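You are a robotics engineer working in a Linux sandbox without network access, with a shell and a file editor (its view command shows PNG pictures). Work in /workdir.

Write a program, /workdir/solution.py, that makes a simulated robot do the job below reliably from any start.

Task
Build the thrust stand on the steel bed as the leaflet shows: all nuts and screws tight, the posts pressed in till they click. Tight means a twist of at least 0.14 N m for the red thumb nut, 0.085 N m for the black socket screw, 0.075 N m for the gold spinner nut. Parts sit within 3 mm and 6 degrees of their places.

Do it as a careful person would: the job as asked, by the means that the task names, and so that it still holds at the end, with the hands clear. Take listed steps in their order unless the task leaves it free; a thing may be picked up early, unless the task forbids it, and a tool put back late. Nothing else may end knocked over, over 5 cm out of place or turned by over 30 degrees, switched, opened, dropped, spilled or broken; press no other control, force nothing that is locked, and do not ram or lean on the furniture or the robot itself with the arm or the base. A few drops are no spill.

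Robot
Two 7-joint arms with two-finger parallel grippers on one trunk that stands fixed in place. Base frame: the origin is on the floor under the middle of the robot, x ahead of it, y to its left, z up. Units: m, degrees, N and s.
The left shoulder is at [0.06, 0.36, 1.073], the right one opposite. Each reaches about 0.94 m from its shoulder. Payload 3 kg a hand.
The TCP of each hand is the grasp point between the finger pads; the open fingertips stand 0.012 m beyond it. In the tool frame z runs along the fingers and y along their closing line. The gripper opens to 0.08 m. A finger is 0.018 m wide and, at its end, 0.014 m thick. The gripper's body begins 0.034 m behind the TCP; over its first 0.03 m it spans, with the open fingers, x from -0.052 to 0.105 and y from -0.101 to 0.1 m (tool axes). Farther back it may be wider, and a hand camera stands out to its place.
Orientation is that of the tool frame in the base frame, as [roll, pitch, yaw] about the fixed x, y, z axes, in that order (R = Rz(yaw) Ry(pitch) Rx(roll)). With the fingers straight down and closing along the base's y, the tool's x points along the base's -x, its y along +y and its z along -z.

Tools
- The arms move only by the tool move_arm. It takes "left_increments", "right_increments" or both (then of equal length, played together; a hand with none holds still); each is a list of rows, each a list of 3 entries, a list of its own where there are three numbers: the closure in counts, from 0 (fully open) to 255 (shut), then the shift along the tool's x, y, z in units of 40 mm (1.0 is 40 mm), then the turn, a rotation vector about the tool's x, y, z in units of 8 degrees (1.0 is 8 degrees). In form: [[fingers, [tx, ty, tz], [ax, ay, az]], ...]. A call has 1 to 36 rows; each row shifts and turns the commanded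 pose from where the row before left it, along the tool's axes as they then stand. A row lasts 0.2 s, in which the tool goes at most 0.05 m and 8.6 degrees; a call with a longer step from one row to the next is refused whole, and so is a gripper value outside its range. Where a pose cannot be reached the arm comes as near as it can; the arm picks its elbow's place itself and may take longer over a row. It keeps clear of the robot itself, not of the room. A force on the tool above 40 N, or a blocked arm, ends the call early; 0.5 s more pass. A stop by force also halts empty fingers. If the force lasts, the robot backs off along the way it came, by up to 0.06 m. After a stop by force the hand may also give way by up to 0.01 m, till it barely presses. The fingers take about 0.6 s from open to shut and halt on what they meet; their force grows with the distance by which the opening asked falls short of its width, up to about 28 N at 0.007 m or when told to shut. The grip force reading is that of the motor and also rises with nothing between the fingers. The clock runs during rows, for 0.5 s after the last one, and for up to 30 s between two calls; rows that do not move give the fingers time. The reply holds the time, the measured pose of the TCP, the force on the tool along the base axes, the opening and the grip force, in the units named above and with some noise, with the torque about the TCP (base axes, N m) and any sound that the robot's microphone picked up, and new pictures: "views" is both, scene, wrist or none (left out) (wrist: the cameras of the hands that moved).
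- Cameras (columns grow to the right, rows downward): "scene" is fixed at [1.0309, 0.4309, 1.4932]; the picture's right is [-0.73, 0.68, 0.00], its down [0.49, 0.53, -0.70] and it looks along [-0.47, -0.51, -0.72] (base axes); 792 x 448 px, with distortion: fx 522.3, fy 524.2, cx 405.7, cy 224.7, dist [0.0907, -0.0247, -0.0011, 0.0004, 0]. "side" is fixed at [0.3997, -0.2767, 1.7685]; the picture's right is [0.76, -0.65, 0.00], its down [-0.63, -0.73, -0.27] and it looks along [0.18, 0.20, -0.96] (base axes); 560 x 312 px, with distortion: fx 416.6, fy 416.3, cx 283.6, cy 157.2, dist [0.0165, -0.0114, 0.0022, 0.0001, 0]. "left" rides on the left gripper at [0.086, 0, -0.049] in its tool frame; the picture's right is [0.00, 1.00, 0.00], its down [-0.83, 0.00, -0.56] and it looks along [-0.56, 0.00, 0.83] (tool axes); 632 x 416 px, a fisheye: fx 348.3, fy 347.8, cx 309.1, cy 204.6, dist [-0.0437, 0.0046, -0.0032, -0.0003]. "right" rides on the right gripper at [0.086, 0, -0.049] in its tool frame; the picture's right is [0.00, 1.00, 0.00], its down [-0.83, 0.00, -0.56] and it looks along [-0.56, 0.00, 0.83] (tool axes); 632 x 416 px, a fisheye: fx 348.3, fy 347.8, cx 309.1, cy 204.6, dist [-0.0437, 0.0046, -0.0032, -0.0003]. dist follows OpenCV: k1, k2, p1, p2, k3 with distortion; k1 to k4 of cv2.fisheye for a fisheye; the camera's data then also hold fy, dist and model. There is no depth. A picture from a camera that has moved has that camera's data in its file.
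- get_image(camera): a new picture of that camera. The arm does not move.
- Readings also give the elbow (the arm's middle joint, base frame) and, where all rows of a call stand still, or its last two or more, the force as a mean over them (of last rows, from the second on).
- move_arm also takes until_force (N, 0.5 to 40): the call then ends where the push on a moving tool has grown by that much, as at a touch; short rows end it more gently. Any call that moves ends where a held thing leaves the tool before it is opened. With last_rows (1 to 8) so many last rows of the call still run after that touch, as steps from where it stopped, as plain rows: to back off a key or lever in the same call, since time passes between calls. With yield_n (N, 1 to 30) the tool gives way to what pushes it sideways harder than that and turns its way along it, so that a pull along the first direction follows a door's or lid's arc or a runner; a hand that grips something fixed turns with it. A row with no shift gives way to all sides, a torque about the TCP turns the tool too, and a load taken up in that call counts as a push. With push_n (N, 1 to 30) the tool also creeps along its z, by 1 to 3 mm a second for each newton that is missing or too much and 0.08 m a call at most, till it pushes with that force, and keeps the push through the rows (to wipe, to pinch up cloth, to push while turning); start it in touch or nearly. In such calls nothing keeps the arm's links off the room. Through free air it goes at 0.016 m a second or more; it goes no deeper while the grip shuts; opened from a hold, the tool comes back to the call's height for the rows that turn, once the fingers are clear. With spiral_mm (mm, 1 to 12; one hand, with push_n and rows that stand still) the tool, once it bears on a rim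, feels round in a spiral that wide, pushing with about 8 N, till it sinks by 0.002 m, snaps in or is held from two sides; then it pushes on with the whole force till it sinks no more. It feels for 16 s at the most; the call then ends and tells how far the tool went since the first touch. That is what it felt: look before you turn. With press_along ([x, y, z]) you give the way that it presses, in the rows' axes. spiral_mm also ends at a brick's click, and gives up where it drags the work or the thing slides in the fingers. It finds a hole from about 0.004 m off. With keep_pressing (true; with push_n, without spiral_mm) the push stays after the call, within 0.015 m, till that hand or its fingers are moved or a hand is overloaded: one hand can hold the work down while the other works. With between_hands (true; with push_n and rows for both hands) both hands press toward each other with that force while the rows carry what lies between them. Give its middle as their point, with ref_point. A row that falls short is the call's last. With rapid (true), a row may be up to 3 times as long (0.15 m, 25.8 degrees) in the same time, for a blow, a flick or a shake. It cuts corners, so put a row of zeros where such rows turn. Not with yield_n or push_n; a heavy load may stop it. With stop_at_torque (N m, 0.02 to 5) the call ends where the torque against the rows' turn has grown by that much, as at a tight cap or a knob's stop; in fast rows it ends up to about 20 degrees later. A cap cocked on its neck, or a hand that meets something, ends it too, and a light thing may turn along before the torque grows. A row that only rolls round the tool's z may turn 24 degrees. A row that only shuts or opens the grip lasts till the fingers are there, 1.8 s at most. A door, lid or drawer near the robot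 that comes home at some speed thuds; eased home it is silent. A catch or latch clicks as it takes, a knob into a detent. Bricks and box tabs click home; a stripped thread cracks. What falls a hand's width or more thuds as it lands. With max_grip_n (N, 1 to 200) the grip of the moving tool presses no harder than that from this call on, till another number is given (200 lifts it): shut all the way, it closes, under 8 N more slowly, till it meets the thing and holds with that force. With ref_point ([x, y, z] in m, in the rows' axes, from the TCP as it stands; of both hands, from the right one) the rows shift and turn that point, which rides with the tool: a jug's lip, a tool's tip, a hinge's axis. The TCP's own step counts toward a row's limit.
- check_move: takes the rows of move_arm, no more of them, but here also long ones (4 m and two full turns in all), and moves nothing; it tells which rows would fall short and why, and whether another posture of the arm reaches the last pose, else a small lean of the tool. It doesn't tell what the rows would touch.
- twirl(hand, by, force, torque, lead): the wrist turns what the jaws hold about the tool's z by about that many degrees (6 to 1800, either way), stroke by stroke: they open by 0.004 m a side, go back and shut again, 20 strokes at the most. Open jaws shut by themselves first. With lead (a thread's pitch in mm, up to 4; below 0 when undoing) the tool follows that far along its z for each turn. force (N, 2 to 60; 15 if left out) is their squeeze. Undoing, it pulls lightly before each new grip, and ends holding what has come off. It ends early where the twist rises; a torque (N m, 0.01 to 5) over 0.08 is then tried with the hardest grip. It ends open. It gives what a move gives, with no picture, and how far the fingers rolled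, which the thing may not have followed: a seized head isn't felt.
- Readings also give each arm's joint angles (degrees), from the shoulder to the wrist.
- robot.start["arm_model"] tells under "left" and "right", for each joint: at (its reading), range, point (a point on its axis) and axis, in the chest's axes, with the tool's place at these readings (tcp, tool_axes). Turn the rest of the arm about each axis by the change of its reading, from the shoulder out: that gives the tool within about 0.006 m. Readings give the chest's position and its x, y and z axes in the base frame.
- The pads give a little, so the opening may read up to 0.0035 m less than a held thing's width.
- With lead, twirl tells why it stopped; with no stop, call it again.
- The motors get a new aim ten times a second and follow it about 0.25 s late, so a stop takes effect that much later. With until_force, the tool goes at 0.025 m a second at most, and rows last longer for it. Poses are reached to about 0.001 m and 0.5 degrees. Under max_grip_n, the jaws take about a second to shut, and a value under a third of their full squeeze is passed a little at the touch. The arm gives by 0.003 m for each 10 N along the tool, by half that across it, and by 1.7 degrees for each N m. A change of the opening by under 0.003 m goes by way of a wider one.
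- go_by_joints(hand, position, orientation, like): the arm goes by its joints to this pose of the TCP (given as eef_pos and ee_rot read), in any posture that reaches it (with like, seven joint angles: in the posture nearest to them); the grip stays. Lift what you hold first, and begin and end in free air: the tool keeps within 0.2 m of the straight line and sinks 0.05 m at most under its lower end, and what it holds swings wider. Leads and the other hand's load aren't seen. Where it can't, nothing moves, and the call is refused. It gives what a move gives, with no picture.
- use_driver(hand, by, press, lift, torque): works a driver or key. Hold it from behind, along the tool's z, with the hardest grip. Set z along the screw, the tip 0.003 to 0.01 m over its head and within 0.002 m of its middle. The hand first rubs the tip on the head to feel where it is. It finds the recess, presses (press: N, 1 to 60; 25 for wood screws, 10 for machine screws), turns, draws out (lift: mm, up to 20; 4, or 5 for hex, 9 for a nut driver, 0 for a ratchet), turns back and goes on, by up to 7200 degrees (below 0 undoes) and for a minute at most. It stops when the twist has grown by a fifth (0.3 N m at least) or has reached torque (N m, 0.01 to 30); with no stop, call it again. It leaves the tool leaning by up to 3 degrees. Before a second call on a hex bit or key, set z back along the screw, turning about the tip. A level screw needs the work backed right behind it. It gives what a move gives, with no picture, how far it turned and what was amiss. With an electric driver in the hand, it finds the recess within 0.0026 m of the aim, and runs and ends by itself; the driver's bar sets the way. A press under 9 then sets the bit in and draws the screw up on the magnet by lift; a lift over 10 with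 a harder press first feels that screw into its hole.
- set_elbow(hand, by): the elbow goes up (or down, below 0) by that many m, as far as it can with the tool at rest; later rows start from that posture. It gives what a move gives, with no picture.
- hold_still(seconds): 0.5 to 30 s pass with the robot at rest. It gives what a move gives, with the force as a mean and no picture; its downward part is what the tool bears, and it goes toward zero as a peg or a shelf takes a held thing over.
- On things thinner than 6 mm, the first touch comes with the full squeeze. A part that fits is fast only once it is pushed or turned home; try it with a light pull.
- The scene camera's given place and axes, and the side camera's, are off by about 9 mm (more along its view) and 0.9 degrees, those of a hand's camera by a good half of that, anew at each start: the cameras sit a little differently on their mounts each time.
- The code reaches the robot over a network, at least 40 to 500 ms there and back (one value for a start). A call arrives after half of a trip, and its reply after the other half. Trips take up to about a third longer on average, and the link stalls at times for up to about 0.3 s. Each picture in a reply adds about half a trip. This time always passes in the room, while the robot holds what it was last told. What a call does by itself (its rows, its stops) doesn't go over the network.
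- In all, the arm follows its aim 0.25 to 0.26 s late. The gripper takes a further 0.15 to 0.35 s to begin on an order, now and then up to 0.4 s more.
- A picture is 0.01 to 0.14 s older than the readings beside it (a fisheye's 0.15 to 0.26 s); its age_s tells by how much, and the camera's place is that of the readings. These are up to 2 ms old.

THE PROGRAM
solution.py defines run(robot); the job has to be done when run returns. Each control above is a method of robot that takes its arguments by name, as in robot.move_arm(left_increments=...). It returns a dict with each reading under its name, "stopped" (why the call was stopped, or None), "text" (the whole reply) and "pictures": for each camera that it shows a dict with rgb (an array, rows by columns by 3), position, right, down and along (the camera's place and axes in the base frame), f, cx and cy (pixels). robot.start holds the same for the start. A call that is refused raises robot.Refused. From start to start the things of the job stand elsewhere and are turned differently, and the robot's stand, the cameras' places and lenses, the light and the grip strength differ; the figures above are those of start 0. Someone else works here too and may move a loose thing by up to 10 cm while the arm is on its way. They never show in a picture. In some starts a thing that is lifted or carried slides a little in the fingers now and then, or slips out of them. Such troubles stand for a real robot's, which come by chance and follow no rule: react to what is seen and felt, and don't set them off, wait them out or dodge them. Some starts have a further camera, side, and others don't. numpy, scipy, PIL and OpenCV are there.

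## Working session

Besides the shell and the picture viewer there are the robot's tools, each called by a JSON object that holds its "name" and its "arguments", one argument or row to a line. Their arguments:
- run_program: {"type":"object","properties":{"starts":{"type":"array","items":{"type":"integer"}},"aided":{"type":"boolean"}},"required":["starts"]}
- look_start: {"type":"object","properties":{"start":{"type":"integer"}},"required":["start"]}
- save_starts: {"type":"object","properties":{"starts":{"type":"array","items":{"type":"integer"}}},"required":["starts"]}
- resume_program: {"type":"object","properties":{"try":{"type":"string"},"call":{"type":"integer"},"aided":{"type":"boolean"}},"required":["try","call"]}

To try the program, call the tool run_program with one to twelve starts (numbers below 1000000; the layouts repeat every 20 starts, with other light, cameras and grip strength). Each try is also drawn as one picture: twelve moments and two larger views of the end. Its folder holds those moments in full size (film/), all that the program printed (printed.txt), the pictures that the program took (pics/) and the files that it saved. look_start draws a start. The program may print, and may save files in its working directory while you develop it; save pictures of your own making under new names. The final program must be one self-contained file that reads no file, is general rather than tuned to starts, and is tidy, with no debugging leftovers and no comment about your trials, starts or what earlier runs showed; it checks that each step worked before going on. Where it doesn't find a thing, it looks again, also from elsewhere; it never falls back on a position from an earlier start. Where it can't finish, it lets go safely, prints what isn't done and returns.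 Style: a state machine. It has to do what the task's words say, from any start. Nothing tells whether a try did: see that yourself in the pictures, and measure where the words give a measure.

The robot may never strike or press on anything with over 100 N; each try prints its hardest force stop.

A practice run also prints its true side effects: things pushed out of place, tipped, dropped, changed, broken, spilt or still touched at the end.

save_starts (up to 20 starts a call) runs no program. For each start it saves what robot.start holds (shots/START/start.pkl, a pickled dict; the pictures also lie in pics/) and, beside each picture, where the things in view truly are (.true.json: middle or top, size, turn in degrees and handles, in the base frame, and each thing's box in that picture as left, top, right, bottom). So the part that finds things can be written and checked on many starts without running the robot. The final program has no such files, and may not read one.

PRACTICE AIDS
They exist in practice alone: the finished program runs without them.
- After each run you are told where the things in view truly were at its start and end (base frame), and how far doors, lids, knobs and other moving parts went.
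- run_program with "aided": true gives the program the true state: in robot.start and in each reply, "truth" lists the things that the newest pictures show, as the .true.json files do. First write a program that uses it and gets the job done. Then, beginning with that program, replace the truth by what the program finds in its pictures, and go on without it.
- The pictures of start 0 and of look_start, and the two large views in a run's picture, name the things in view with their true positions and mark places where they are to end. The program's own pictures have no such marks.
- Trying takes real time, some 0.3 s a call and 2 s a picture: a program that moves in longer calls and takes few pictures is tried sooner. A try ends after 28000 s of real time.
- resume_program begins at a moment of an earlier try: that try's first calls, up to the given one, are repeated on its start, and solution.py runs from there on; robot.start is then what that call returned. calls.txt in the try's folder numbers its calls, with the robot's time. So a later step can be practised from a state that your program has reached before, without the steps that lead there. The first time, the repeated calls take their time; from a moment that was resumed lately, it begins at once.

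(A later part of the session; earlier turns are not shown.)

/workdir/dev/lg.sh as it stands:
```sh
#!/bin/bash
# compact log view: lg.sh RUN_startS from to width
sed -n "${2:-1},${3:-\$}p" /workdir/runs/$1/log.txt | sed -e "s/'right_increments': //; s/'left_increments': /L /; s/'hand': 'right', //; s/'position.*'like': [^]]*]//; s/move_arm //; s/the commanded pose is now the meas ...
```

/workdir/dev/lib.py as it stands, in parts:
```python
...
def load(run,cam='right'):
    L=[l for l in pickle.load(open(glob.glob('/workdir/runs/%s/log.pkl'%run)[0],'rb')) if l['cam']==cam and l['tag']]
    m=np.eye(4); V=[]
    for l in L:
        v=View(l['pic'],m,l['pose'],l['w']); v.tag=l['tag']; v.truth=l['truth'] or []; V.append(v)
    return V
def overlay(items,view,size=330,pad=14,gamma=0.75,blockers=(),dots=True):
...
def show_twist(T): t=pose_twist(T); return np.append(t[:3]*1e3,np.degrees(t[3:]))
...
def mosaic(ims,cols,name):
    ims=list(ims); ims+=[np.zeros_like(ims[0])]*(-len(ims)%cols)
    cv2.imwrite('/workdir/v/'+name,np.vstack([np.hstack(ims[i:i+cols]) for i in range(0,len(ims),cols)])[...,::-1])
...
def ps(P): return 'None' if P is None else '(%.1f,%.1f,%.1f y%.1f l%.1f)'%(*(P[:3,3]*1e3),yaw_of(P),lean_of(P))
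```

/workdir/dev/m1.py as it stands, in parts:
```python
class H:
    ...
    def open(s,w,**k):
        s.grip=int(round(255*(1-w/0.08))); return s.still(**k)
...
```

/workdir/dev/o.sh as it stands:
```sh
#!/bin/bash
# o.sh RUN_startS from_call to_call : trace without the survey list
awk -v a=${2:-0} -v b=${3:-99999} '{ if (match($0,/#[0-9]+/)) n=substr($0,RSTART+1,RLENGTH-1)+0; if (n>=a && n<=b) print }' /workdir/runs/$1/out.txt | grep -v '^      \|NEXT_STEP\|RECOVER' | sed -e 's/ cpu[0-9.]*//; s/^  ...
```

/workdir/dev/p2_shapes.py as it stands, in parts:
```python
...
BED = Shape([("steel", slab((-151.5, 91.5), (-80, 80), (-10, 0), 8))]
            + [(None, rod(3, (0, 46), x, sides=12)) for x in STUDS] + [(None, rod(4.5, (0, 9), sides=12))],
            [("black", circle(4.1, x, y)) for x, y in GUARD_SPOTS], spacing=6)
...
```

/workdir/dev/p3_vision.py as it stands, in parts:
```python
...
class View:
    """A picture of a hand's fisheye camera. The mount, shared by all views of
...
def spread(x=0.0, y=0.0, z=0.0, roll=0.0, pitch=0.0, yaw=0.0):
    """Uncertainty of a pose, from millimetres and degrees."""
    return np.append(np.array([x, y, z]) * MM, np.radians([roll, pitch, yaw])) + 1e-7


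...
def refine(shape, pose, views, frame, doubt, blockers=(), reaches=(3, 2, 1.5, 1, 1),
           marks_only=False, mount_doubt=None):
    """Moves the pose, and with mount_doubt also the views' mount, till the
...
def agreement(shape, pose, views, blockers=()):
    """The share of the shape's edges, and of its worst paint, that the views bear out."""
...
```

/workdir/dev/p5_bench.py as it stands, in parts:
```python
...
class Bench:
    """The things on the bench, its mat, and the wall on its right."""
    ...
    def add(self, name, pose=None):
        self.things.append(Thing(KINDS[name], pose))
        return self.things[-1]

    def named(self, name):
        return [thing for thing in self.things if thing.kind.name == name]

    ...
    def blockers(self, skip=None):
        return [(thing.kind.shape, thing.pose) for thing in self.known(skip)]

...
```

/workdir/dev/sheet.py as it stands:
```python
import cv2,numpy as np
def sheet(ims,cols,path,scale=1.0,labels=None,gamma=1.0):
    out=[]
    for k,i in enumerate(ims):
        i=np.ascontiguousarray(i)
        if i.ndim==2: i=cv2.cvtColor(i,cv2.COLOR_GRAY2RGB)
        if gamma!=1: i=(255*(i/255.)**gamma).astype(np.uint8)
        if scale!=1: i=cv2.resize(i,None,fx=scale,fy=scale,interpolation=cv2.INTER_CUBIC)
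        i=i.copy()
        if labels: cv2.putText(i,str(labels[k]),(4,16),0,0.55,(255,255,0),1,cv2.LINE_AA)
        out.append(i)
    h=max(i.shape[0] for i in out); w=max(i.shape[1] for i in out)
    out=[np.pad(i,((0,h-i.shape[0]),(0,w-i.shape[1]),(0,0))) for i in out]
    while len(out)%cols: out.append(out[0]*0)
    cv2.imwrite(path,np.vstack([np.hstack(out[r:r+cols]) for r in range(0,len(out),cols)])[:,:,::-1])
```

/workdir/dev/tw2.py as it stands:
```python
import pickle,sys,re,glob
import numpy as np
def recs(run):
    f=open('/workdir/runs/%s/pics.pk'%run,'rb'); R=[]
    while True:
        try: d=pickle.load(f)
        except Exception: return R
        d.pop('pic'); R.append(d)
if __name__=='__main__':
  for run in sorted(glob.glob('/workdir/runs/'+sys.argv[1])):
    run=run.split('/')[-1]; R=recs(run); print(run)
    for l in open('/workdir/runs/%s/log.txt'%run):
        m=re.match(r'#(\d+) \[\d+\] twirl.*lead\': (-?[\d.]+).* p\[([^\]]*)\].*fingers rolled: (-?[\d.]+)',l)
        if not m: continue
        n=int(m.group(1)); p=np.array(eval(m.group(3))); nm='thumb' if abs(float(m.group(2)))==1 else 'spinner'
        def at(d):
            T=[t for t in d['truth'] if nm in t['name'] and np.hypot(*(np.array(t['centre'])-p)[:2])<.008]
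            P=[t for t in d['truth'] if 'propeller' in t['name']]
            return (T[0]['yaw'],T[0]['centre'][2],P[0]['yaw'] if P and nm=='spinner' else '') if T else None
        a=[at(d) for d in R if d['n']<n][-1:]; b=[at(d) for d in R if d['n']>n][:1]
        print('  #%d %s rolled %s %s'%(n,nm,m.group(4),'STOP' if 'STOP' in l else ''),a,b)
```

```bash
cd /workdir/dev; ./o.sh 014_start17 440 515 | grep -v "^#[0-9]* settle" ; ./lg.sh 014_start17 446 460 260
```

```text
#441 in hand 0.80 moved(0.1,-0.1,0.2) turned 0.2 driver err(-0.3,-0.0,0.1) yaw-0.8 tl0
#441 t1424 SET_IN driver sb0.0
#451 t1438 CHECK driver sb0.0
#452 holder 0.39 (508.3,-385.4,742.5 y-90.9 l3.6) rel (0.0,0.1,-0.2 y-1.1 l3.6) driver err(-8.3,-2.2,-0.2) yaw1.1 tl11
#460 holder 0.28 (508.1,-385.0,740.9 y-94.8 l3.3) rel (-0.4,-0.1,-1.9 y-4.9 l3.3) driver err(-10.8,-4.5,-1.7) yaw-2.8 tl11
!! #460 Trouble the driver is not seen at its place
#461 t1452 LOCATE driver sb1.0
#468 candidates 0.27(508.2,-385.3,742.4 y-93.0 l2.9) 0.21(533.8,-382.1,739.7 y15.7 l0.0) 0.13(614.9,-521.3,750.9 y-146.1 l90.0)
#472 candidates 0.27(508.0,-385.1,742.3 y-91.7 l4.0)
#472 examine 0.27 (508.0,-385.1,742.3 y-91.7 l4.0) driver err(-9.7,-4.8,-0.4) yaw0.3 tl11
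#476 candidates 0.15(529.3,-382.4,739.7 y46.0 l0.0)
#476 examine 0.19 (526.7,-378.4,740.5 y13.4 l3.6) driver err(9.4,3.1,-2.2) yaw-14.6 tl11
#496 candidates 0.22(531.6,-382.4,739.7 y45.0 l0.0) 0.21(486.9,-466.0,739.7 y46.2 l0.0) 0.17(508.0,-385.1,743.1 y-92.6 l4.3)
#501 candidates 0.14(533.9,-382.8,739.7 y44.1 l0.0)
#501 examine 0.15 (523.8,-374.8,742.2 y44.0 l4.9) driver err(7.2,5.0,-0.6) yaw16.0 tl11
#506 candidates 0.04(467.8,-479.3,739.7 y0.1 l0.0)
#506 examine 0.04 (467.8,-479.3,739.7 y0.1 l0.0) driver err(-53.2,-95.3,-2.8) yaw-27.9 tl11
#510 candidates 0.24(508.1,-385.2,742.2 y-95.9 l4.3)
#510 examine 0.24 (508.1,-385.2,742.2 y-95.9 l4.3) driver err(-9.1,-5.0,-0.5) yaw-3.9 tl11
!! #510 Trouble the driver can't be found
#511 t1548 LOCATE driver sb4.0
#515 candidates 0.13(666.1,-450.9,750.9 y-110.8 l90.0) 0.11(507.7,-328.0,760.9 y99.6 l90.0) 0.10(508.2,-385.3,744.0 y-89.9 l1.9)
#446 {1 rows g255} t1430.5 p[0.5081,-0.3857,0.8747] r[179.8,-0.1,-150.2] F[-0.2,-0.1,-1.4] w0.0229 gf26.2  
#447 {1 rows g255} t1431.4 p[0.508,-0.3854,0.8734] r[179.7,-0.1,-150.2] F[-1.5,-0.7,-0.2] w0.0229 gf25.6  
#448 {8 rows g255,until_force: 3.0} t1433.7 p[0.508,-0.3849,0.8611] r[179.9,-0.1,-149.7] F[0.3,-0.8,0.8] w0.0229 gf25.6 STOP stopped in row 8: TOUCH
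#449 {2 rows g255,until_force: 3.0} t1435.0 p[0.508,-0.3849,0.8611] r[179.9,-0.1,-149.7] F[0.5,-0.5,0.1] w0.0229 gf26.0 STOP stopped in row 2: TOUCH
#450 {1 rows g131} t1436.3 p[0.508,-0.3849,0.8611] r[179.9,-0.2,-149.7] F[0.4,0.6,0.5] w0.0386 gf0.1  
#451 {4 rows g131} t1437.8 p[0.5074,-0.3848,0.9217] r[179.9,-0.1,-149.7] F[-0.5,-0.1,0.2] w0.0386 gf0.0  
#452 {1 rows g131,views: wrist} t1438.6 p[0.5073,-0.3848,0.9214] r[179.9,-0.1,-149.7] F[-0.5,-0.1,-0.2] w0.0386 gf0.1  
#453 set_elbow {by: 0.2} t1439.9 p[0.5073,-0.3848,0.9214] r[179.9,-0.1,-149.7] F[0.5,0.0,0.1] w0.0386 gf0.1  right hand out of reach,approached as far as the arm can: row 1
#454 {5 rows g0} t1442.1 p[0.5025,-0.3875,0.9353] r[-179.8,-10.3,-149.8] F[0.3,-0.6,-0.4] w0.0799 gf0.1  
#455 set_elbow {by: 0.2} t1443.1 p[0.5025,-0.3875,0.9352] r[-179.8,-10.2,-149.8] F[0.2,0.0,-0.5] w0.0799 gf0.0  right hand out of reach,approached as far as the arm can: row 1
#456 {1 rows g0,views: wrist} t1443.9 p[0.5025,-0.3875,0.9352] r[-179.8,-10.2,-149.8] F[-0.4,-1.0,-0.3] w0.0799 gf0.0  
#457 set_elbow {by: 0.2} t1445.0 p[0.5025,-0.3875,0.9352] r[-179.8,-10.2,-149.8] F[-0.2,-0.3,0.0] w0.0799 gf0.1  right hand out of reach,approached as far as the arm can: row 1
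#458 {16 rows g0} t1448.9 p[0.4939,-0.3618,0.9327] r[-179.9,0.2,120.0] F[-0.4,-0.7,-0.1] w0.0799 gf0.1  
#459 set_elbow {by: 0.2} t1449.8 p[0.494,-0.3619,0.9325] r[-179.9,0.2,120.1] F[-0.3,0.2,-0.7] w0.0799 gf0.0  right hand out of reach,approached as far as the arm can: row 1
#460 {1 rows g0,views: wrist} t1450.7 p[0.494,-0.3619,0.9326] r[-179.9,0.2,120.1] F[1.2,-0.4,0.3] w0.0799 gf0.0  
```

```bash
cd /workdir/dev; grep -n "driver" ../runs/014_start13/out.txt | grep -v settle | sed -n 2,16p | cut -c1-170; ./o.sh 014_start13 480 560 | grep -v driver
```

```text
24:      driver (508.1,-427.3,743.5 y-90.0 l0.0)
199:#481 t1445 cpu154 GRIP driver sb0.0
203:    #484 holder 0.75 (508.2,-427.3,744.1 y-93.3 l0.7) rel  driver err(0.0,0.6,0.6) yaw-3.3 truelean0
205:    #494 in hand 0.73 moved(0.2,-0.2,0.0) turned 0.1 driver err(0.6,1.0,-0.5) yaw-0.3 truelean0
208:#494 t1470 cpu155 CARRY driver sb0.0
209:    #499 in hand 0.77 moved(-0.3,-0.2,0.0) turned 0.2 driver err(0.2,0.7,-0.5) yaw-0.8 truelean1
212:#499 t1477 cpu155 SET_IN driver sb0.0
213:#509 t1492 cpu155 CHECK driver sb0.0
216:    #510 holder 0.75 (508.7,-335.2,743.8 y-88.2 l0.5) rel (0.1,0.3,1.3 y1.4 l0.5) driver err(-0.1,0.3,0.3) yaw0.8 truelean0
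217:#510 t1493 cpu155 NEXT_STEP driver sb0.0
250:#559 t1588 cpu163 GRIP driver sb0.0
254:    #561 holder 0.81 (508.6,-335.2,743.7 y-90.6 l0.4) rel  driver err(-0.6,-0.6,0.2) yaw-1.6 truelean0
256:    #569 in hand 0.80 moved(0.2,-0.1,0.2) turned 0.2 driver err(-0.0,0.2,-0.1) yaw-0.9 truelean0
259:#569 t1608 cpu163 DRIVE driver sb0.0
260:    #572 in hand 0.81 moved(0.1,-0.2,0.1) turned 0.1 driver err(0.3,-0.5,-0.1) yaw-0.6 truelean0
#480 t1444 CHECK motor sb0.0
#481 settle 0.95 (586.8,-174.3,749.5 y-89.1 l0.0) bed err(0.3,-0.3,-0.5) yaw-0.1 tl0
#481 settle 0.95 (586.8,-174.3,749.5 y-89.1 l0.0) bed err(0.3,-0.3,-0.5) yaw-0.1 tl0
#481 holder 0.75 (586.3,-174.1,775.6 y90.4 l0.1) rel (0.2,-0.2,0.2 y179.7 l0.1) motor err(0.2,-0.1,-0.4) yaw0.4 tl0
#481 t1445 GRIP screw sb0.0
grasp None
#481 t1445 STAGE screw sb0.0
grasp right tool(508.1,-427.3,860.5 y-90.0 l0.0) [0. 0. 4.] open39
grasp right tool(508.0,-425.8,861.1 y-93.3 l0.7) [0. 0. 4.] open39
#510 t1493 GRIP screw sb0.0
grasp right tool(494.6,-500.9,763.1 y-63.9 l22.3) roll10 [-6.5  0.   9.5] open18
#514 settle 0.81 (497.3,-510.2,739.5 y-0.0 l0.0) screw err(0.3,-0.2,-0.5) yaw0.0 tl0
grasp right tool(494.8,-501.1,763.1 y-63.9 l22.3) roll10 [-6.5  0.   9.5] open18
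#521 in hand 0.86 moved(0.1,0.1,-0.0) turned 0.0 screw err(0.4,-1.3,-1.0) yaw0.0 tl10
#521 t1519 CARRY screw sb0.0
#527 in hand 0.88 moved(0.0,0.0,-0.2) turned 0.0 screw err(-0.3,-1.0,-0.5) yaw0.0 tl0
#527 settle 0.93 (586.5,-174.4,749.5 y-89.1 l0.0) bed err(0.1,-0.4,-0.5) yaw-0.1 tl0
#527 settle 0.93 (586.5,-174.4,749.5 y-89.1 l0.0) bed err(0.1,-0.4,-0.5) yaw-0.1 tl0
#527 t1535 SET_IN screw sb0.0
#537 t1549 CHECK screw sb0.0
#538 settle 0.90 (586.9,-174.4,749.5 y-89.1 l0.0) bed err(0.5,-0.4,-0.5) yaw-0.1 tl0
#538 settle 0.90 (586.9,-174.4,749.5 y-89.1 l0.0) bed err(0.5,-0.4,-0.5) yaw-0.1 tl0
#538 t1550 GRIP screw sb0.0
grasp right tool(561.5,-420.4,760.5 y172.5 l0.0) [0. 0. 4.] open26
#541 settle 0.71 (561.3,-420.2,739.5 y-0.0 l0.0) screw err(0.3,-0.2,-0.5) yaw0.0 tl0
grasp right tool(561.3,-420.2,760.5 y172.5 l0.0) [0. 0. 4.] open26
#548 in hand 0.62 moved(-0.0,0.1,0.1) turned 0.0 screw err(0.7,-0.6,-0.1) yaw0.0 tl0
#548 t1569 CARRY screw sb0.0
#551 in hand 0.40 moved(-0.1,0.1,0.3) turned 0.0 screw err(0.5,-0.6,-0.7) yaw0.0 tl0
#551 settle 0.80 (586.5,-174.4,749.5 y-89.1 l0.0) bed err(0.0,-0.4,-0.5) yaw-0.1 tl0
#551 settle 0.80 (586.5,-174.4,749.5 y-89.1 l0.0) bed err(0.0,-0.4,-0.5) yaw-0.1 tl0
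#551 t1576 SET_IN screw sb0.0
#558 t1588 CHECK screw sb0.0
#559 settle 0.81 (586.7,-174.3,749.5 y-89.1 l0.0) bed err(0.2,-0.3,-0.5) yaw-0.1 tl0
#559 settle 0.81 (586.7,-174.3,749.5 y-89.1 l0.0) bed err(0.2,-0.3,-0.5) yaw-0.1 tl0
grasp right tool(508.8,-334.3,860.7 y31.5 l0.5) [0. 0. 4.] open39
```

```bash
cd /workdir/dev; ./o.sh 014_start17 511 700 | grep -v "^#[0-9]* settle"; python3 - <<'E'
from tw2 import *
R=recs('014_start17'); last=None
for d in R:
    T=[t for t in d['truth'] if 'driver' in t['name']]
    if d['n']>450 and T and (T[0]['tilt'],T[0]['centre'])!=last: last=(T[0]['tilt'],T[0]['centre']); print(d['n'],d['tag'],last,T[0]['yaw'],d['pose'][:3,3].round(3))
E
```

```text
#511 t1548 LOCATE driver sb4.0
#515 candidates 0.13(666.1,-450.9,750.9 y-110.8 l90.0) 0.11(507.7,-328.0,760.9 y99.6 l90.0) 0.10(508.2,-385.3,744.0 y-89.9 l1.9)
#531 candidates 0.32(483.7,-465.9,739.7 y0.5 l0.0) 0.21(531.5,-382.2,739.7 y44.2 l0.0) 0.20(508.0,-385.2,743.3 y-90.8 l3.8)
#535 candidates 0.05(479.9,-461.7,739.7 y9.6 l0.0)
#535 examine 0.05 (479.9,-461.7,739.7 y9.6 l0.0) driver err(-41.1,-77.7,-2.8) yaw-18.4 tl11
#540 candidates 0.15(533.8,-383.3,739.7 y44.7 l0.0)
#540 examine 0.15 (533.8,-383.3,739.7 y44.7 l0.0) driver err(12.8,0.7,-2.8) yaw16.7 tl11
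#544 candidates 0.23(508.0,-385.0,742.6 y-95.7 l4.2)
#544 examine 0.23 (508.0,-385.0,742.6 y-95.7 l4.2) driver err(-9.3,-4.7,-0.1) yaw-3.7 tl11
!! #544 Trouble the driver can't be found
#545 t1619 LOCATE driver sb7.0
#550 candidates 0.23(508.0,-385.2,739.8 y-90.9 l4.8) 0.17(526.6,-382.5,739.7 y55.6 l0.0) 0.13(666.3,-444.1,750.9 y-107.3 l90.0)
#554 candidates 0.22(508.0,-385.3,743.6 y-95.3 l4.1)
#554 examine 0.22 (508.0,-385.3,743.6 y-95.3 l4.1) driver err(-9.8,-5.4,0.9) yaw-3.3 tl11
#569 candidates 0.35(484.3,-465.5,739.7 y-0.0 l0.0) 0.22(531.9,-382.3,739.7 y45.5 l0.0) 0.20(620.4,-452.1,752.7 y30.0 l0.0)
#573 candidates 0.05(478.1,-457.7,739.7 y-0.3 l0.0)
#573 examine 0.05 (478.1,-457.7,739.7 y-0.3 l0.0) driver err(-42.9,-73.7,-2.8) yaw-28.3 tl11
#578 candidates 0.15(533.9,-383.0,739.7 y45.6 l0.0)
#578 examine 0.17 (524.4,-373.4,742.3 y44.3 l5.3) driver err(7.6,5.4,-0.5) yaw16.3 tl11
#583 candidates 0.03(623.0,-451.2,739.7 y30.9 l0.0) 0.02(681.8,-435.4,750.9 y-69.8 l90.0)
#583 examine 0.03 (623.0,-451.2,739.7 y30.9 l0.0) driver err(102.0,-67.2,-2.8) yaw2.9 tl11
!! #583 Trouble the driver can't be found
#584 t1703 LOCATE driver sb10.0
#589 candidates 0.23(508.0,-385.2,742.8 y-94.8 l4.7) 0.15(625.0,-343.6,760.9 y173.4 l90.0) 0.12(644.9,-499.1,750.9 y-134.2 l90.0)
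#594 candidates 0.19(508.0,-385.2,743.0 y-95.2 l3.9)
#594 examine 0.19 (508.0,-385.2,743.0 y-95.2 l3.9) driver err(-10.2,-5.2,0.3) yaw-3.2 tl11
#598 candidates
#598 examine -0.08 (626.1,-343.5,765.2 y173.2 l89.3) driver err(46.4,120.5,12.1) yaw10.2 tl92
#614 candidates 0.35(715.7,-355.9,750.9 y-74.0 l90.0) 0.22(484.7,-464.2,739.7 y45.2 l0.0) 0.20(619.3,-446.9,752.7 y13.9 l0.0)
#618 candidates 0.24(717.1,-354.8,750.9 y-73.9 l90.0) 0.06(579.1,-397.0,750.9 y107.6 l90.0)
#618 examine 0.28 (715.2,-354.7,749.1 y-73.1 l87.7) driver err(58.8,17.7,-2.0) yaw3.9 tl92
#623 candidates 0.06(488.1,-469.1,739.7 y54.6 l0.0)
#623 examine 0.06 (488.1,-469.1,739.7 y54.6 l0.0) driver err(-99.9,-76.1,57.2) yaw11.6 tl92
#628 candidates 0.03(620.7,-446.2,739.7 y20.0 l0.0) 0.03(687.9,-448.2,750.9 y-78.3 l90.0) 0.03(547.0,-474.0,750.9 y98.6 l90.0)
#628 examine 0.03 (620.7,-446.2,739.7 y20.0 l0.0) driver err(32.7,-53.2,57.2) yaw-23.0 tl92
!! #628 Trouble the driver can't be found
#628 t1795 GIVE_UP driver sb13.0
END t1800
452 check driver (11, [0.521, -0.384, 0.814]) -92.0 [ 0.507 -0.385  0.921]
596 locate driver (92, [0.588, -0.393, 0.754]) -77.0 [ 0.633 -0.274  0.862]
```

```bash
cd /workdir/dev; echo A; ./lg.sh 014_start4 358 385 230 | grep -v set_elbow | grep -B2 -A3 use_driver | cut -c1-250 | head -40; echo B;  ./lg.sh 014_start13 573 660 250 | grep  use_driver
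```

```text
A
#359 {7 rows g255,until_force: 3.0} t938.1 p[0.689,-0.2543,0.9197] r[180.0,0.1,119.9] F[-0.2,-0.3,-0.3] w0.0226 gf40.0  
#360 {1 rows g255} t938.9 p[0.6897,-0.2536,0.9191] r[180.0,0.1,119.9] F[0.5,-0.1,-1.4] w0.0226 gf40.4  
#361 use_driver {by: 3600,press: 10,lift: 5,torque: 0.13} t1001.8 p[0.6874,-0.2522,0.9167] r[179.7,-0.2,-35.0] F[0.0,-0.6,0.5] w0.0226 gf40.3 STOP the bit has found no recess turned: 0.0 | stopped: the bit has found no recess
#362 {6 rows g255,until_force: 3.0} t1002.8 p[0.6877,-0.2522,0.9167] r[179.7,-0.1,-35.0] F[-0.3,-0.2,-0.2] w0.0226 gf40.1 STOP stopped in row 2: TOUCH
#363 {6 rows g255,until_force: 3.0} t1003.8 p[0.6878,-0.2521,0.9167] r[179.7,-0.1,-35.0] F[-0.7,0.6,-0.3] w0.0226 gf39.7 STOP stopped in row 2: TOUCH
#364 {2 rows g255} t1004.8 p[0.6879,-0.2513,0.9555] r[179.7,-0.1,-34.9] F[-0.1,1.0,-1.6] w0.0226 gf39.9  
--
#378 {1 rows g255} t1018.3 p[0.6867,-0.2504,0.9201] r[179.9,0.2,-45.3] F[-0.3,-0.2,-1.7] w0.0226 gf40.9  
#379 {1 rows g255} t1019.1 p[0.6857,-0.248,0.921] r[179.9,-0.3,-44.8] F[-0.1,0.6,-0.8] w0.0226 gf40.2  
#380 use_driver {by: 3600,press: 10,lift: 5,torque: 0.13} t1072.7 p[0.6854,-0.2506,0.919] r[179.9,0.9,99.6] F[0.1,0.0,-1.6] w0.0226 gf40.7  turned: 564.0
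#381 {1 rows g255} t1073.4 p[0.686,-0.2519,0.9192] r[-180.0,-0.2,99.5] F[0.0,0.9,-1.4] w0.0226 gf40.0  
#382 use_driver {by: 3600,press: 10,lift: 5,torque: 0.13} t1134.2 p[0.6862,-0.251,0.9173] r[-179.9,1.2,78.3] F[-0.2,-0.8,-0.8] w0.0226 gf40.0  turned: 724.0
#383 {1 rows g255} t1135.0 p[0.6857,-0.2525,0.917] r[180.0,0.2,78.3] F[-0.7,0.8,-1.6] w0.0226 gf40.0  
#384 use_driver {by: 3600,press: 10,lift: 5,torque: 0.13} t1188.0 p[0.6874,-0.2502,0.9077] r[-179.8,1.1,-121.3] F[-0.2,0.2,1.0] w0.0226 gf39.9 STOP the twist has grown turned: 5.0 | stopped: the twist has grown
#385 {2 rows g255} t1189.0 p[0.688,-0.2502,0.9475] r[-179.9,1.2,-121.4] F[-0.1,-0.1,-2.2] w0.0226 gf39.9  
B
#580 use_driver {by: 3600,press: 10,lift: 5,torque: 0.13} t1678.3 p[0.5852,-0.1497,0.9192] r[-180.0,0.6,107.0] F[1.0,0.4,-0.3] w0.0227 gf23.4  turned: 171.0
#582 use_driver {by: 3600,press: 10,lift: 5,torque: 0.13} t1754.8 p[0.5857,-0.1487,0.9175] r[-179.5,0.7,113.9] F[0.0,0.2,-1.0] w0.0227 gf23.1  turned: 161.0
#584 use_driver {by: 3600,press: 10,lift: 5,torque: 0.13} t1820.9 p[0.5846,-0.1494,0.9163] r[-179.6,1.0,110.9] F[-0.2,-1.5,-1.1] w0.0227 gf22.9  turned: 171.0
#586 use_driver {by: 3600,press: 10,lift: 5,torque: 0.13} t1881.2 p[0.5856,-0.1507,0.9161] r[-179.8,0.5,113.9] F[-1.2,0.3,-0.7] w0.0227 gf22.7  turned: 121.0
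#588 use_driver {by: 3600,press: 10,lift: 5,torque: 0.13} t1931.5 p[0.5857,-0.1502,0.9073] r[179.9,1.1,166.3] F[0.1,0.3,1.1] w0.0227 gf22.3 STOP the twist has grown turned: 216.0 | stopped: the twist has grown
#603 use_driver {by: 3600,press: 10,lift: 5,torque: 0.13} t2011.8 p[0.5845,-0.1989,0.916] r[179.9,1.7,-68.7] F[-0.6,-0.5,0.1] w0.0227 gf22.7 STOP the bit has found no recess turned: 0.0 | stopped: the bit has found no recess
#620 use_driver {by: 3600,press: 10,lift: 5,torque: 0.13} t2081.7 p[0.5873,-0.1991,0.9153] r[179.5,1.5,-48.5] F[-0.7,-1.2,4.7] w0.0227 gf23.3 STOP the bit has found no recess turned: 0.0 | stopped: the bit has found no recess
#631 use_driver {by: 3600,press: 10,lift: 5,torque: 0.13} t2145.3 p[0.5857,-0.1976,0.9179] r[179.8,2.9,101.7] F[-0.1,-0.1,-1.9] w0.0227 gf22.7  turned: 564.0
#633 use_driver {by: 3600,press: 10,lift: 5,torque: 0.13} t2202.7 p[0.5864,-0.1985,0.9143] r[-180.0,2.9,107.8] F[-0.7,0.0,-1.2] w0.0227 gf23.0  turned: 171.0
#635 use_driver {by: 3600,press: 10,lift: 5,torque: 0.13} t2267.2 p[0.5865,-0.1982,0.9133] r[179.8,2.8,110.9] F[0.5,-0.4,-1.1] w0.0227 gf22.6  turned: 91.0
#637 use_driver {by: 3600,press: 10,lift: 5,torque: 0.13} t2290.4 p[0.5865,-0.1976,0.9068] r[-179.4,3.3,-135.5] F[-0.3,-0.8,0.9] w0.0227 gf23.0 STOP the twist has grown turned: 19.0 | stopped: the twist has grown
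```

```bash
cd /workdir/dev; cat p3_vision.py
```

```text
# --------------------------------------------------------------------------
# Pictures
# --------------------------------------------------------------------------

def ramp(value, low, high):
    return np.clip((value - low) / (high - low), 0, 1)


def likeness(paint, rgb):
    """How well colours (0 to 255) agree with a paint, from 0 to 1."""
    colours = np.asarray(rgb, np.float32).reshape(-1, 1, 3)
    hue, saturation, value = cv2.cvtColor(colours, cv2.COLOR_RGB2HSV).reshape(-1, 3).T

    colourful = saturation * value / (value + 8)

    def tinted(middle, width, least):
        near = ramp(np.abs(wrap(hue - middle)), width + 8, width)
        return near * ramp(colourful, least - 0.12, least)

    agreement = {
        "black": lambda: ramp(value, 65, 38) * ramp(colourful, 0.42, 0.26),
        "silver": lambda: ramp(colourful, 0.35, 0.2) * ramp(value, 14, 30),
        "white": lambda: ramp(colourful, 0.3, 0.2) * ramp(value, 35, 65),
        "red": lambda: tinted(1, 7, 0.5),
        "rose": lambda: tinted(1, 10, 0.26),
        "orange": lambda: tinted(16, 12, 0.55),
        "wood": lambda: tinted(33, 12, 0.35),
        "brass": lambda: tinted(58, 22, 0.45) * ramp(saturation + hue / 150, 0.82, 0.94),
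        "green": lambda: tinted(132, 30, 0.26),
        "steel": lambda: tinted(212, 18, 0.35),
        "blue": lambda: tinted(222, 14, 0.62),
        "pink": lambda: tinted(332, 18, 0.45),
    }[paint]()
    return agreement.reshape(np.shape(rgb)[:-1])


def contrast(step, mean):
    """A colour step relative to the colour about it, with brightness played
    down so that shadows count for little."""
    size = np.linalg.norm(mean, axis=-1, keepdims=True) + 1e-6
    shade = (step * mean).sum(-1, keepdims=True) * mean / size ** 2
    return (step - 0.6 * shade) / (size + 34)


def saturate(strength):
    return strength ** 4 / (strength ** 4 + 0.04 ** 4)


def edge_field(image):
    """Edges as complex numbers: size from 0 to 1, angle twice that of the normal."""
    mean = cv2.GaussianBlur(image, (0, 0), 2.0)
    across = contrast(cv2.Sobel(image, -1, 1, 0, scale=0.25), mean)
    down = contrast(cv2.Sobel(image, -1, 0, 1, scale=0.25), mean)
    field = ((across + 1j * down) ** 2).sum(-1)
    return (field / (np.abs(field) + 0.05 ** 2)).astype(np.complex64)


class View:
    """A picture of a hand's fisheye camera. The mount, shared by all views of
    that camera, tells how the camera really sits relative to its given pose."""

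    def __init__(self, picture, mount, tool, opening):
        self.focus = np.array([picture["f"], picture["fy"]])
        self.middle = np.array([picture["cx"], picture["cy"]])
        self.rgb = np.asarray(picture["rgb"], np.float32)
        self.rgb = np.maximum(self.rgb - 0.88 * self._haze(), 0)
        self.lens = np.append(np.array(picture["dist"], float)[::-1], 1.0)
        self.given = shift(*picture["position"])
        axes = np.array([picture["right"], picture["down"], picture["along"]]).T
        self.given[:3, :3] = Rotation.from_matrix(axes).as_matrix()
        self.mount, self.tool = mount, tool
        self.fingers = fingers(opening)

    def _haze(self):
        """The grey that the lens lays over the whole picture, read from its darkest spots."""
        pixels = np.moveaxis(np.indices(self.rgb.shape[1::-1]), 0, -1).swapaxes(0, 1)
        smooth = cv2.GaussianBlur(self.rgb, (0, 0), 1.5)
        return np.float32(np.percentile(smooth[self.holds(pixels)].min(-1), 0.3))

    @property
    def pose(self):
        return self.given @ self.mount

    def project(self, points):
        pose = self.pose
        seen = (points - pose[:3, 3]) @ pose[:3, :3]
        off_axis = np.hypot(seen[..., 0], seen[..., 1]) + 1e-12
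        angle = np.arctan2(off_axis, seen[..., 2])
        bent = angle * np.polyval(self.lens, np.minimum(angle, 1.3) ** 2)
        return seen[..., :2] * (bent / off_axis)[..., None] * self.focus + self.middle

    def holds(self, pixels, border=4):
        inside = (pixels > border) & (pixels < np.array(self.rgb.shape[1::-1]) - 1 - border)
        return inside.all(-1) & (np.linalg.norm((pixels - self.middle) / self.focus, axis=-1) < 1.0)

    def colours(self, pixels):
        return sample(self.rgb, pixels)

    def clear_of_fingers(self, pixels):
        clear = np.ones(self.rgb.shape[:2], np.float32)
        for corners in apply(self.tool, self.fingers.corners).reshape(-1, 8, 3):
            cv2.fillConvexPoly(clear, cv2.convexHull(self.project(corners).astype(np.int32)), 0)
        return sample(cv2.erode(clear, np.ones((15, 15))), pixels)

    def sees(self, points, blockers):
        """Which points are in the picture, and hidden neither by the fingers
        nor by the blockers, which are (shape, pose) pairs."""
        seen = self.holds(self.project(points))
        eye = self.pose[:3, 3]
        for shape, pose in [(self.fingers, self.tool)] + list(blockers):
            back = inverse(pose)
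            local, local_eye = apply(back, points), apply(back, eye)
            miss = np.cross(unit(local - local_eye), shape.centre - local_eye)
            near = np.flatnonzero(seen & (np.linalg.norm(miss, axis=1) < shape.radius))
            if len(near):
                seen[near] = ~shape.shades(local[near], local_eye)
        return seen


def sample(image, pixels):
    return cv2.remap(image, pixels.astype(np.float32), None, cv2.INTER_LINEAR,
                     borderMode=cv2.BORDER_REPLICATE)


# --------------------------------------------------------------------------
# Fitting a shape to pictures
# --------------------------------------------------------------------------

def twist_pose(twist):
    pose = shift(*twist[:3])
    pose[:3, :3] = Rotation.from_rotvec(twist[3:]).as_matrix()
    return pose


def pose_twist(pose):
    return np.append(pose[:3, 3], Rotation.from_matrix(pose[:3, :3]).as_rotvec())


def spread(x=0.0, y=0.0, z=0.0, roll=0.0, pitch=0.0, yaw=0.0):
    """Uncertainty of a pose, from millimetres and degrees."""
    return np.append(np.array([x, y, z]) * MM, np.radians([roll, pitch, yaw])) + 1e-7


class Outline:
    """The edge points of a shape that a view shows."""

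    def __init__(self, shape, pose, view, blockers=(), marks_only=False):
        to_eye = unit(apply(inverse(pose), view.pose[:3, 3]) - shape.points)
        facing = (shape.faces * to_eye[:, None]).sum(-1)
        rim = facing[:, 0] * facing[:, 1] < 0
        crease = shape.sharp & (facing.min(1) > 0.15)
        chosen = np.flatnonzero(crease & shape.marked if marks_only else rim | crease)
        chosen = chosen[view.sees(apply(pose, shape.points[chosen]), [(shape, pose), *blockers])]
        self.view = view
        self.local, self.along = shape.points[chosen], shape.along[chosen]
        self.weights = np.where(rim | shape.marked, 1.0, 0.4)[chosen]
        self.place(pose)

    def place(self, pose):
        self.points = apply(pose, self.local)
        self.pixels = self.view.project(self.points)
        nudged = self.view.project(self.points[:, None] + 1e-5 * np.eye(3))
        self.slopes = (nudged - self.pixels[:, None]) / 1e-5
        self.tangents = unit(((self.along @ pose[:3, :3].T)[..., None] * self.slopes).sum(1))
        self.normals = self.tangents[:, ::-1] * [1, -1]

    def motion(self, frame):
        """Pixel motion (points, 6, 2) for a small twist of the shape in a frame."""
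        slopes = self.slopes.swapaxes(1, 2)
        turning = np.cross((self.points - frame[:3, 3])[:, None], slopes)
        return np.concatenate([slopes @ frame[:3, :3], turning @ frame[:3, :3]], -1).swapaxes(1, 2)

    def match(self, reach):
        """Offset, along each normal, of the best edge within about so many
        pixels, and how clear that edge is."""
        steps = np.arange(-2 * reach - 1.5, 2 * reach + 1.51, 0.5)
        line = self.pixels[:, None] + steps[:, None] * self.normals[:, None]
        image = self.view.rgb
        colours = sum(sample(image, line + side * self.tangents[:, None]) for side in (-1, 0, 1)) / 3
        strength = np.linalg.norm(contrast(colours[:, 4:] - colours[:, :-4],
                                           colours.mean(1, keepdims=True)), axis=-1)
        before, here, after = strength[:, :-2], strength[:, 1:-1], strength[:, 2:]
        peak = (here >= before) & (here > after)
        offsets = steps[3:-3] + 0.25 * (before - after) / np.minimum(before + after - 2 * here, -1e-9)
        merit = np.where(peak, np.sqrt(here) * saturate(here) * np.exp(-0.5 * (offsets / reach) ** 2), 0)
        best = np.arange(len(merit)), merit.argmax(1)
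        return np.where(peak[best], offsets[best], 0), np.where(peak[best], saturate(here[best]), 0)


def outlines(shape, pose, views, blockers, marks_only=False):
    found = [Outline(shape, pose, view, blockers, marks_only) for view in views]
    return [outline for outline in found if len(outline.points) >= 8]


def search(shape, pose, views, frame, span, blockers=()):
    """The best pose on a grid of twists, within a span about the given one."""
    lines = outlines(shape, pose, views, blockers)
    if not lines:
        return pose
    motions = [line.motion(frame) for line in lines]
    pixels = span * np.linalg.norm(np.vstack(motions), axis=-1).mean(0)
    for stride in np.arange(1.5, 12, 0.25):
        halves = np.round(pixels / stride).astype(int)
        if np.prod(2 * halves + 1) < 6000:
            break
    axes = [np.linspace(-1, 1, 2 * half + 1) * width * (half > 0) for half, width in zip(halves, span)]
    twists = np.stack(np.meshgrid(*axes, indexing="ij"), -1).reshape(-1, 6)
    total, count = np.zeros(len(twists)), 0
    for line, motion in zip(lines, motions):
        field = edge_field(line.view.rgb)
        field = cv2.GaussianBlur(np.dstack([field.real, field.imag]), (0, 0), stride / 2)
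        few = slice(None, None, len(motion) // 120 + 1)
        found = sample(field, line.pixels[few, None] + twists @ motion[few])
        angles = 2 * np.arctan2(line.normals[few, 1], line.normals[few, 0])
        wanted = np.stack([np.cos(angles), np.sin(angles)], -1)[:, None]
        total += line.weights[few] @ np.maximum((found * wanted).sum(-1), 0)
        count += line.weights[few].sum()
    best = twists[np.argmax(total / count * (1 - 0.08 * ((twists / span) ** 2).sum(1)))]
    return frame @ twist_pose(best) @ inverse(frame) @ pose


def refine(shape, pose, views, frame, doubt, blockers=(), reaches=(3, 2, 1.5, 1, 1),
           marks_only=False, mount_doubt=None):
    """Moves the pose, and with mount_doubt also the views' mount, till the
    shape's edges lie on those in the pictures."""
    mount = views[0].mount
    stiffness = np.append(doubt, spread() if mount_doubt is None else mount_doubt) ** -2.0
    twist, start = np.zeros(6), inverse(frame) @ pose
    for index, reach in enumerate(reaches):
        if index % 3 == 0:
            lines = outlines(shape, pose, views, blockers, marks_only)
        if not lines:
            break
        rows, offsets, weights = [], [], []
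        for line in lines:
            line.place(pose)
            offset, clearness = line.match(reach)
            motion = np.hstack([line.motion(frame @ shift(*twist[:3])), -line.motion(line.view.pose)])
            rows.append((motion * line.normals[:, None]).sum(-1))
            offsets.append(offset)
            weights.append(clearness * line.weights)
        rows, offsets, weights = np.vstack(rows), np.hstack(offsets), np.hstack(weights)
        drift = np.append(twist, 0 * twist if mount_doubt is None else pose_twist(mount))
        step = np.zeros(12)
        for _ in range(4):
            trust = 0.5 * weights / (1 + ((offsets - rows @ step) / (0.5 * reach)) ** 2) ** 2
            step = np.linalg.solve(rows.T * trust @ rows + np.diag(stiffness),
                                   rows.T @ (trust * offsets) - stiffness * drift)
        twist += step[:6]
        pose = frame @ twist_pose(twist) @ start
        if mount_doubt is not None:
            mount[:] = mount @ twist_pose(step[6:])
    return pose


def agreement(shape, pose, views, blockers=()):
    """The share of the shape's edges, and of its worst paint, that the views bear out."""
    hits, edges, painted = 0.0, 0.0, {}
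    for line in outlines(shape, pose, views, blockers):
        offsets, clearness = line.match(1.0)
        hits += line.weights @ (clearness * np.exp(-0.5 * (offsets / 0.9) ** 2))
        edges += line.weights.sum()
        to_eye = unit(apply(inverse(pose), line.view.pose[:3, 3]) - shape.skin)
        chosen = np.flatnonzero(((shape.skin_normals * to_eye).sum(1) > 0.3) & (shape.paints != ""))
        chosen = chosen[line.view.sees(apply(pose, shape.skin[chosen]), [(shape, pose), *blockers])]
        for paint in set(shape.paints[chosen]):
            pixels = line.view.project(apply(pose, shape.skin[chosen[shape.paints[chosen] == paint]]))
            painted.setdefault(paint, []).extend(likeness(paint, line.view.colours(pixels[None])[0]))
    shares = [np.mean(spots) for spots in painted.values() if len(spots) >= 6]
    return hits / max(edges, 12), float(min(shares, default=1.0))


def share_in_sight(shape, pose, views, blockers):
    """How much of the shape's outline the blockers leave to be seen."""
    seen, whole = (sum(len(line.points) for line in outlines(shape, pose, views, others))
                   for others in (blockers, ()))
    return seen / max(whole, 1)


def nearest_views(point, views, count=3):
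    showing = [view for view in views if view.sees(point[None], ())[0]]
    return sorted(showing, key=lambda view: np.linalg.norm(view.pose[:3, 3] - point))[:count]


# --------------------------------------------------------------------------
# Searching the bench
# --------------------------------------------------------------------------

class TopView:
    """Several views laid over each other in one level plane; rows run along y."""

    def __init__(self, views, area, height, step):
        self.step = step
        self.xs, self.ys = (np.arange(low, high, step) for low, high in area)
        grid = np.stack(np.broadcast_arrays(self.xs[None], self.ys[:, None], height), -1)
        self.layers, self.weights = [], []
        for view in views:
            pixels = view.project(grid)
            rise = view.pose[2, 3] - height
            sharpness = (rise / np.linalg.norm(grid - view.pose[:3, 3], axis=-1)) ** 6 / rise ** 2
            smooth = cv2.GaussianBlur(view.rgb, (0, 0), 0.35 * step * view.focus[0] / rise)
            self.layers.append(sample(smooth, pixels))
            self.weights.append(sharpness * view.holds(pixels) * view.clear_of_fingers(pixels))
        self.weights = (self.weights / (np.sum(self.weights, 0) + 1e-3)).astype(np.float32)

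    def blend(self, measure):
        return sum(weight * measure(layer) for layer, weight in zip(self.layers, self.weights))

    def paint(self, name):
        return self.blend(lambda layer: likeness(name, layer)).astype(np.float32)


def resting(shape, roll=0.0, pitch=0.0):
    """Pose of a shape that lies, so turned, on the plane z = 0 with its middle over the origin."""
    pose = turn("y", pitch) @ turn("x", roll)
    x, y, _ = apply(pose, shape.centre)
    return shift(-x, -y, -apply(pose, shape.corners)[:, 2].min()) @ pose


def likely_spots(shape, rest, level, yaws, views, area, count):
    """Poses (the rest pose, shifted and turned) that make the shape's outline at
    a level, and its main paint, agree best with the views."""
    step = float(np.clip(shape.radius / 28, 1.5 * MM, 5 * MM))
    margin = shape.radius + 15 * MM
    top = TopView(views, [(low - margin, high + margin) for low, high in area], level, step)
    above = apply(inverse(rest), [0, 0, 10.0])
    facing = shape.faces @ unit(above)
    points, skin = apply(rest, shape.points), apply(rest, shape.skin)
    shown = ((facing.max(1) > 0.01) & (shape.sharp | (facing.min(1) <= 0.01))
             & (np.abs(points[:, 2] - level) < 9 * MM) & ~shape.shades(shape.points, above))
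    names, counts = np.unique(shape.paints[shape.paints != ""], return_counts=True)
    paint = names[counts.argmax()] if len(names) else None
    painted = (shape.paints == paint) & (np.abs(skin[:, 2] - level) < 25 * MM) & ~shape.shades(shape.skin, above)
    edges = cv2.GaussianBlur(top.blend(edge_field).view(np.float32).reshape(len(top.ys), -1, 2), (0, 0), 0.7)
    maps = [edges[..., 0], edges[..., 1]] + ([top.paint(paint)] if painted.any() else [])
    half = int(np.linalg.norm(skin[:, :2], axis=1).max() / step) + 6

    def stamp(spots, values, yaw):
        kernel = np.zeros((2 * half + 1, 2 * half + 1), np.float32)
        columns, rows = (np.round(apply(turn("z", yaw), spots)[:, :2] / step).astype(int) + half).T
        np.add.at(kernel, (rows, columns), values)
        return kernel

    best, best_yaw = np.full(maps[0].shape, -1.0), np.zeros(maps[0].shape)
    for yaw in yaws:
        along = shape.along[shown] @ (turn("z", yaw) @ rest)[:2, :3].T
        wanted = -(along[:, 0] + 1j * along[:, 1]) ** 2 / max(shown.sum(), 1)
        kernels = [stamp(points[shown], wanted.real, yaw), stamp(points[shown], wanted.imag, yaw)]
        inside, whole = stamp(skin[painted], 1, yaw) > 0, np.uint8(stamp(skin, 1, yaw) > 0)
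        around = cv2.dilate(whole, np.ones((9, 9))) - cv2.dilate(whole, np.ones((5, 5)))
        kernels.append(np.float32(0.5 * inside / max(inside.sum(), 1) - 0.4 * around / around.sum()))
        response = sum(cv2.filter2D(image, -1, kernel, borderType=cv2.BORDER_CONSTANT)
                       for image, kernel in zip(maps, kernels))
        best_yaw[response > best] = yaw
        best = np.maximum(best, response)
    within_x, within_y = ((low <= line) & (line <= high) for line, (low, high) in zip((top.xs, top.ys), area))
    rows, columns = np.nonzero((best >= cv2.dilate(best, np.ones((9, 9)))) & within_x & within_y[:, None])
    order = np.argsort(-best[rows, columns])[:count]
    return [flat(top.xs[column], top.ys[row], 0, best_yaw[row, column]) @ rest
            for row, column in zip(rows[order], columns[order])]


def upright_frame(shape, pose):
    return shift(*apply(pose, shape.centre))


def merit(shape, pose, views, blockers=()):
    edges, paint = agreement(shape, pose, views, blockers)
    return edges * (0.4 + 0.6 * min(1.0, paint / 0.5))


def settle_on(kind, pose, views, blockers, span_mm):
    """Fits a thing that lies at a known height near the given pose; gives its merit and pose."""
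    shape = kind.shape
    turns = kind.period > 0 or 30 < lean_of(pose) < 150
    span_degrees = min(12.0, math.degrees(span_mm * MM / shape.radius)) * turns
    pose = search(shape, pose, views, upright_frame(shape, pose),
                  spread(span_mm, span_mm, yaw=span_degrees), blockers)
    pose = refine(shape, pose, views, upright_frame(shape, pose), spread(3, 3, yaw=5 * turns), blockers)
    return merit(shape, pose, views, blockers), pose


def fit_within(shape, pose, views, blockers, pivot, span, doubt):
    """Searches and refines a pose, turning the shape about a point of its own."""
    pose = search(shape, pose, views, shift(*apply(pose, pivot)), span, blockers)
    pose = refine(shape, pose, views, shift(*apply(pose, pivot)), doubt, blockers)
    return merit(shape, pose, views, blockers), pose


def fit_in_fingers(shape, pose, view, contact):
    """Fits a held thing, which may have slid down or swung between the pads."""
    line = view.tool[:3, 1]
    frame = shift(*apply(view.tool, contact))
    frame[:3, :3] = np.stack([unit(np.cross(line, UP)), line, unit(UP - line[2] * line)], 1)
    steady = refine(shape, pose, [view], frame, spread(0.5, 0.3, 0.7, 0.3, 0.7, 0.5))
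    fits = [(merit(shape, steady, [view]) + 0.06, steady)]
    for slide in (0, 7, 14, 21):
        slid = frame @ shift(z=-slide * MM) @ inverse(frame) @ pose
        slid = search(shape, slid, [view], frame, spread(2.5, 0, 4, 0, min(12, 0.25 / shape.radius)))
        slid = refine(shape, slid, [view], frame, spread(1, 0.3, 2, 0.3, 3, 0.5))
        fits.append((merit(shape, slid, [view]) - 0.002 * slide, slid))
    return best_of(fits)


def best_of(fits):
    return max(fits, key=lambda fit: fit[0], default=(0.0, None))
```

```bash
cd /workdir/dev; cat > t34.py <<'E'
from lib import *
import sys
f=open('/workdir/runs/%s/pics.pk'%sys.argv[1],'rb'); D=[]
while True:
    d=pickle.load(f)
    if not d['tag'].startswith(('prepare','survey')): D.append(d); break
    D.append(d)
groups=[]
for d in D[:-1]:
    if d['tag'].startswith('prepare'): groups.append([])
    groups[-1].append(d)
for gi,g in enumerate(groups):
    nxt=groups[gi+1][0] if gi+1<len(groups) else D[-1]
    print('attempt',gi,len(g),'mounts',show_twist(g[0]['mount']),show_twist(g[-1]['mount']),show_twist(nxt['mount']))
    V=[]
    m=nxt['mount'].copy()
    for d in g:
        pic=dict(d['pic']); pic['rgb']=cv2.imdecode(pic['rgb'],1); V.append(View(pic,m,d['pose'],d['w']))
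    th=g[-1]['things']; W=Bench()
    for n,p in th: W.add(n,p)
    bed=W.named('bed')[0]; close=V[-7:]
    P=refine(BED,bed.pose,V,bed.pose,spread(10,10,5,yaw=2),W.blockers(bed),(8,6,4,3,2,1.5,1,1))
    print('   bed',ps(bed.pose),ps(P),'agree',np.round(agreement(BED,P,close,W.blockers(bed)),2),[np.round(agreement(BED,P,[v],W.blockers(bed)),2).tolist() for v in close])
    if gi==0: mosaic([overlay([(BED,P)],v,size=400,blockers=W.blockers(bed)) for v in close],4,'a.png')
E
python3 t34.py 014_start4; python3 t34.py 014_start13
```

```text
attempt 0 14 mounts [0. 0. 0. 0. 0. 0.] [-0.1   2.2   3.57 -0.01 -0.09 -0.04] [ 0.01  2.23  2.87 -0.    0.   -0.05]
   bed (688.3,-275.8,749.1 y-90.0 l0.0) (688.0,-275.1,749.7 y-90.0 l0.0) agree [0.86 0.2 ] [[0.88, 0.99], [0.92, 0.99], [0.77, 0.94], [0.88, 0.98], [0.92, 0.93], [0.8, 0.98], [0.89, 0.99]]
attempt 1 14 mounts [ 0.01  2.23  2.87 -0.    0.   -0.05] [ 0.11  2.46  3.24 -0.03 -0.07 -0.03] [-0.01  2.09  3.08 -0.03  0.01 -0.04]
   bed (688.5,-275.5,749.7 y-90.0 l0.0) (688.1,-275.1,749.6 y-90.0 l0.0) agree [0.85 0.21] [[0.9, 0.98], [0.9, 0.99], [0.75, 0.94], [0.85, 0.98], [0.92, 0.89], [0.8, 0.99], [0.88, 0.99]]
attempt 0 14 mounts [0. 0. 0. 0. 0. 0.] [-0.68  5.73 -2.79  0.16  0.3   0.08] [-1.76  4.44 -3.85  0.17  0.37  0.08]
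   bed (589.8,-174.4,749.0 y-90.0 l0.0) (588.2,-175.0,749.6 y-90.0 l0.0) agree [0.83 0.19] [[0.85, 0.99], [0.87, 1.0], [0.79, 0.98], [0.87, 0.99], [0.92, 0.99], [0.79, 0.99], [0.79, 1.0]]
attempt 1 14 mounts [-1.76  4.44 -3.85  0.17  0.37  0.08] [-0.16  5.   -3.16  0.17  0.32  0.06] [-1.93  4.17 -3.39  0.1   0.41  0.05]
   bed (588.9,-173.8,749.3 y-90.0 l0.0) (588.4,-175.0,749.2 y-90.0 l0.0) agree [0.85 0.13] [[0.87, 0.99], [0.89, 0.99], [0.78, 0.99], [0.87, 0.99], [0.89, 0.99], [0.8, 0.99], [0.86, 1.0]]
attempt 2 14 mounts [-1.93  4.17 -3.39  0.1   0.41  0.05] [-0.28  5.52 -3.36  0.17  0.31  0.06] [-1.89  4.44 -3.7   0.15  0.4   0.05]
   bed (589.4,-173.9,749.7 y-90.0 l0.0) (588.3,-175.0,749.5 y-90.0 l0.0) agree [0.85 0.15] [[0.84, 0.98], [0.91, 0.99], [0.81, 0.99], [0.87, 0.98], [0.89, 0.99], [0.79, 0.99], [0.88, 1.0]]
attempt 3 14 mounts [-1.89  4.44 -3.7   0.15  0.4   0.05] [-0.2   5.22 -2.83  0.17  0.33  0.04] [-1.93  4.59 -4.11  0.15  0.41  0.04]
   bed (589.2,-173.7,748.9 y-90.0 l0.0) (588.3,-174.9,749.9 y-90.0 l0.0) agree [0.83 0.16] [[0.83, 0.99], [0.87, 0.98], [0.81, 0.99], [0.85, 0.99], [0.9, 0.99], [0.79, 0.99], [0.82, 0.99]]
attempt 4 14 mounts [-1.93  4.59 -4.11  0.15  0.41  0.04] [-0.32  5.93 -3.64  0.15  0.32  0.05] [-1.79  4.63 -3.78  0.18  0.37  0.05]
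   bed (589.8,-173.8,749.9 y-90.0 l0.0) (588.3,-175.0,749.5 y-90.0 l0.0) agree [0.85 0.19] [[0.86, 0.99], [0.92, 0.98], [0.82, 0.99], [0.87, 0.99], [0.91, 0.99], [0.8, 0.99], [0.83, 1.0]]
```

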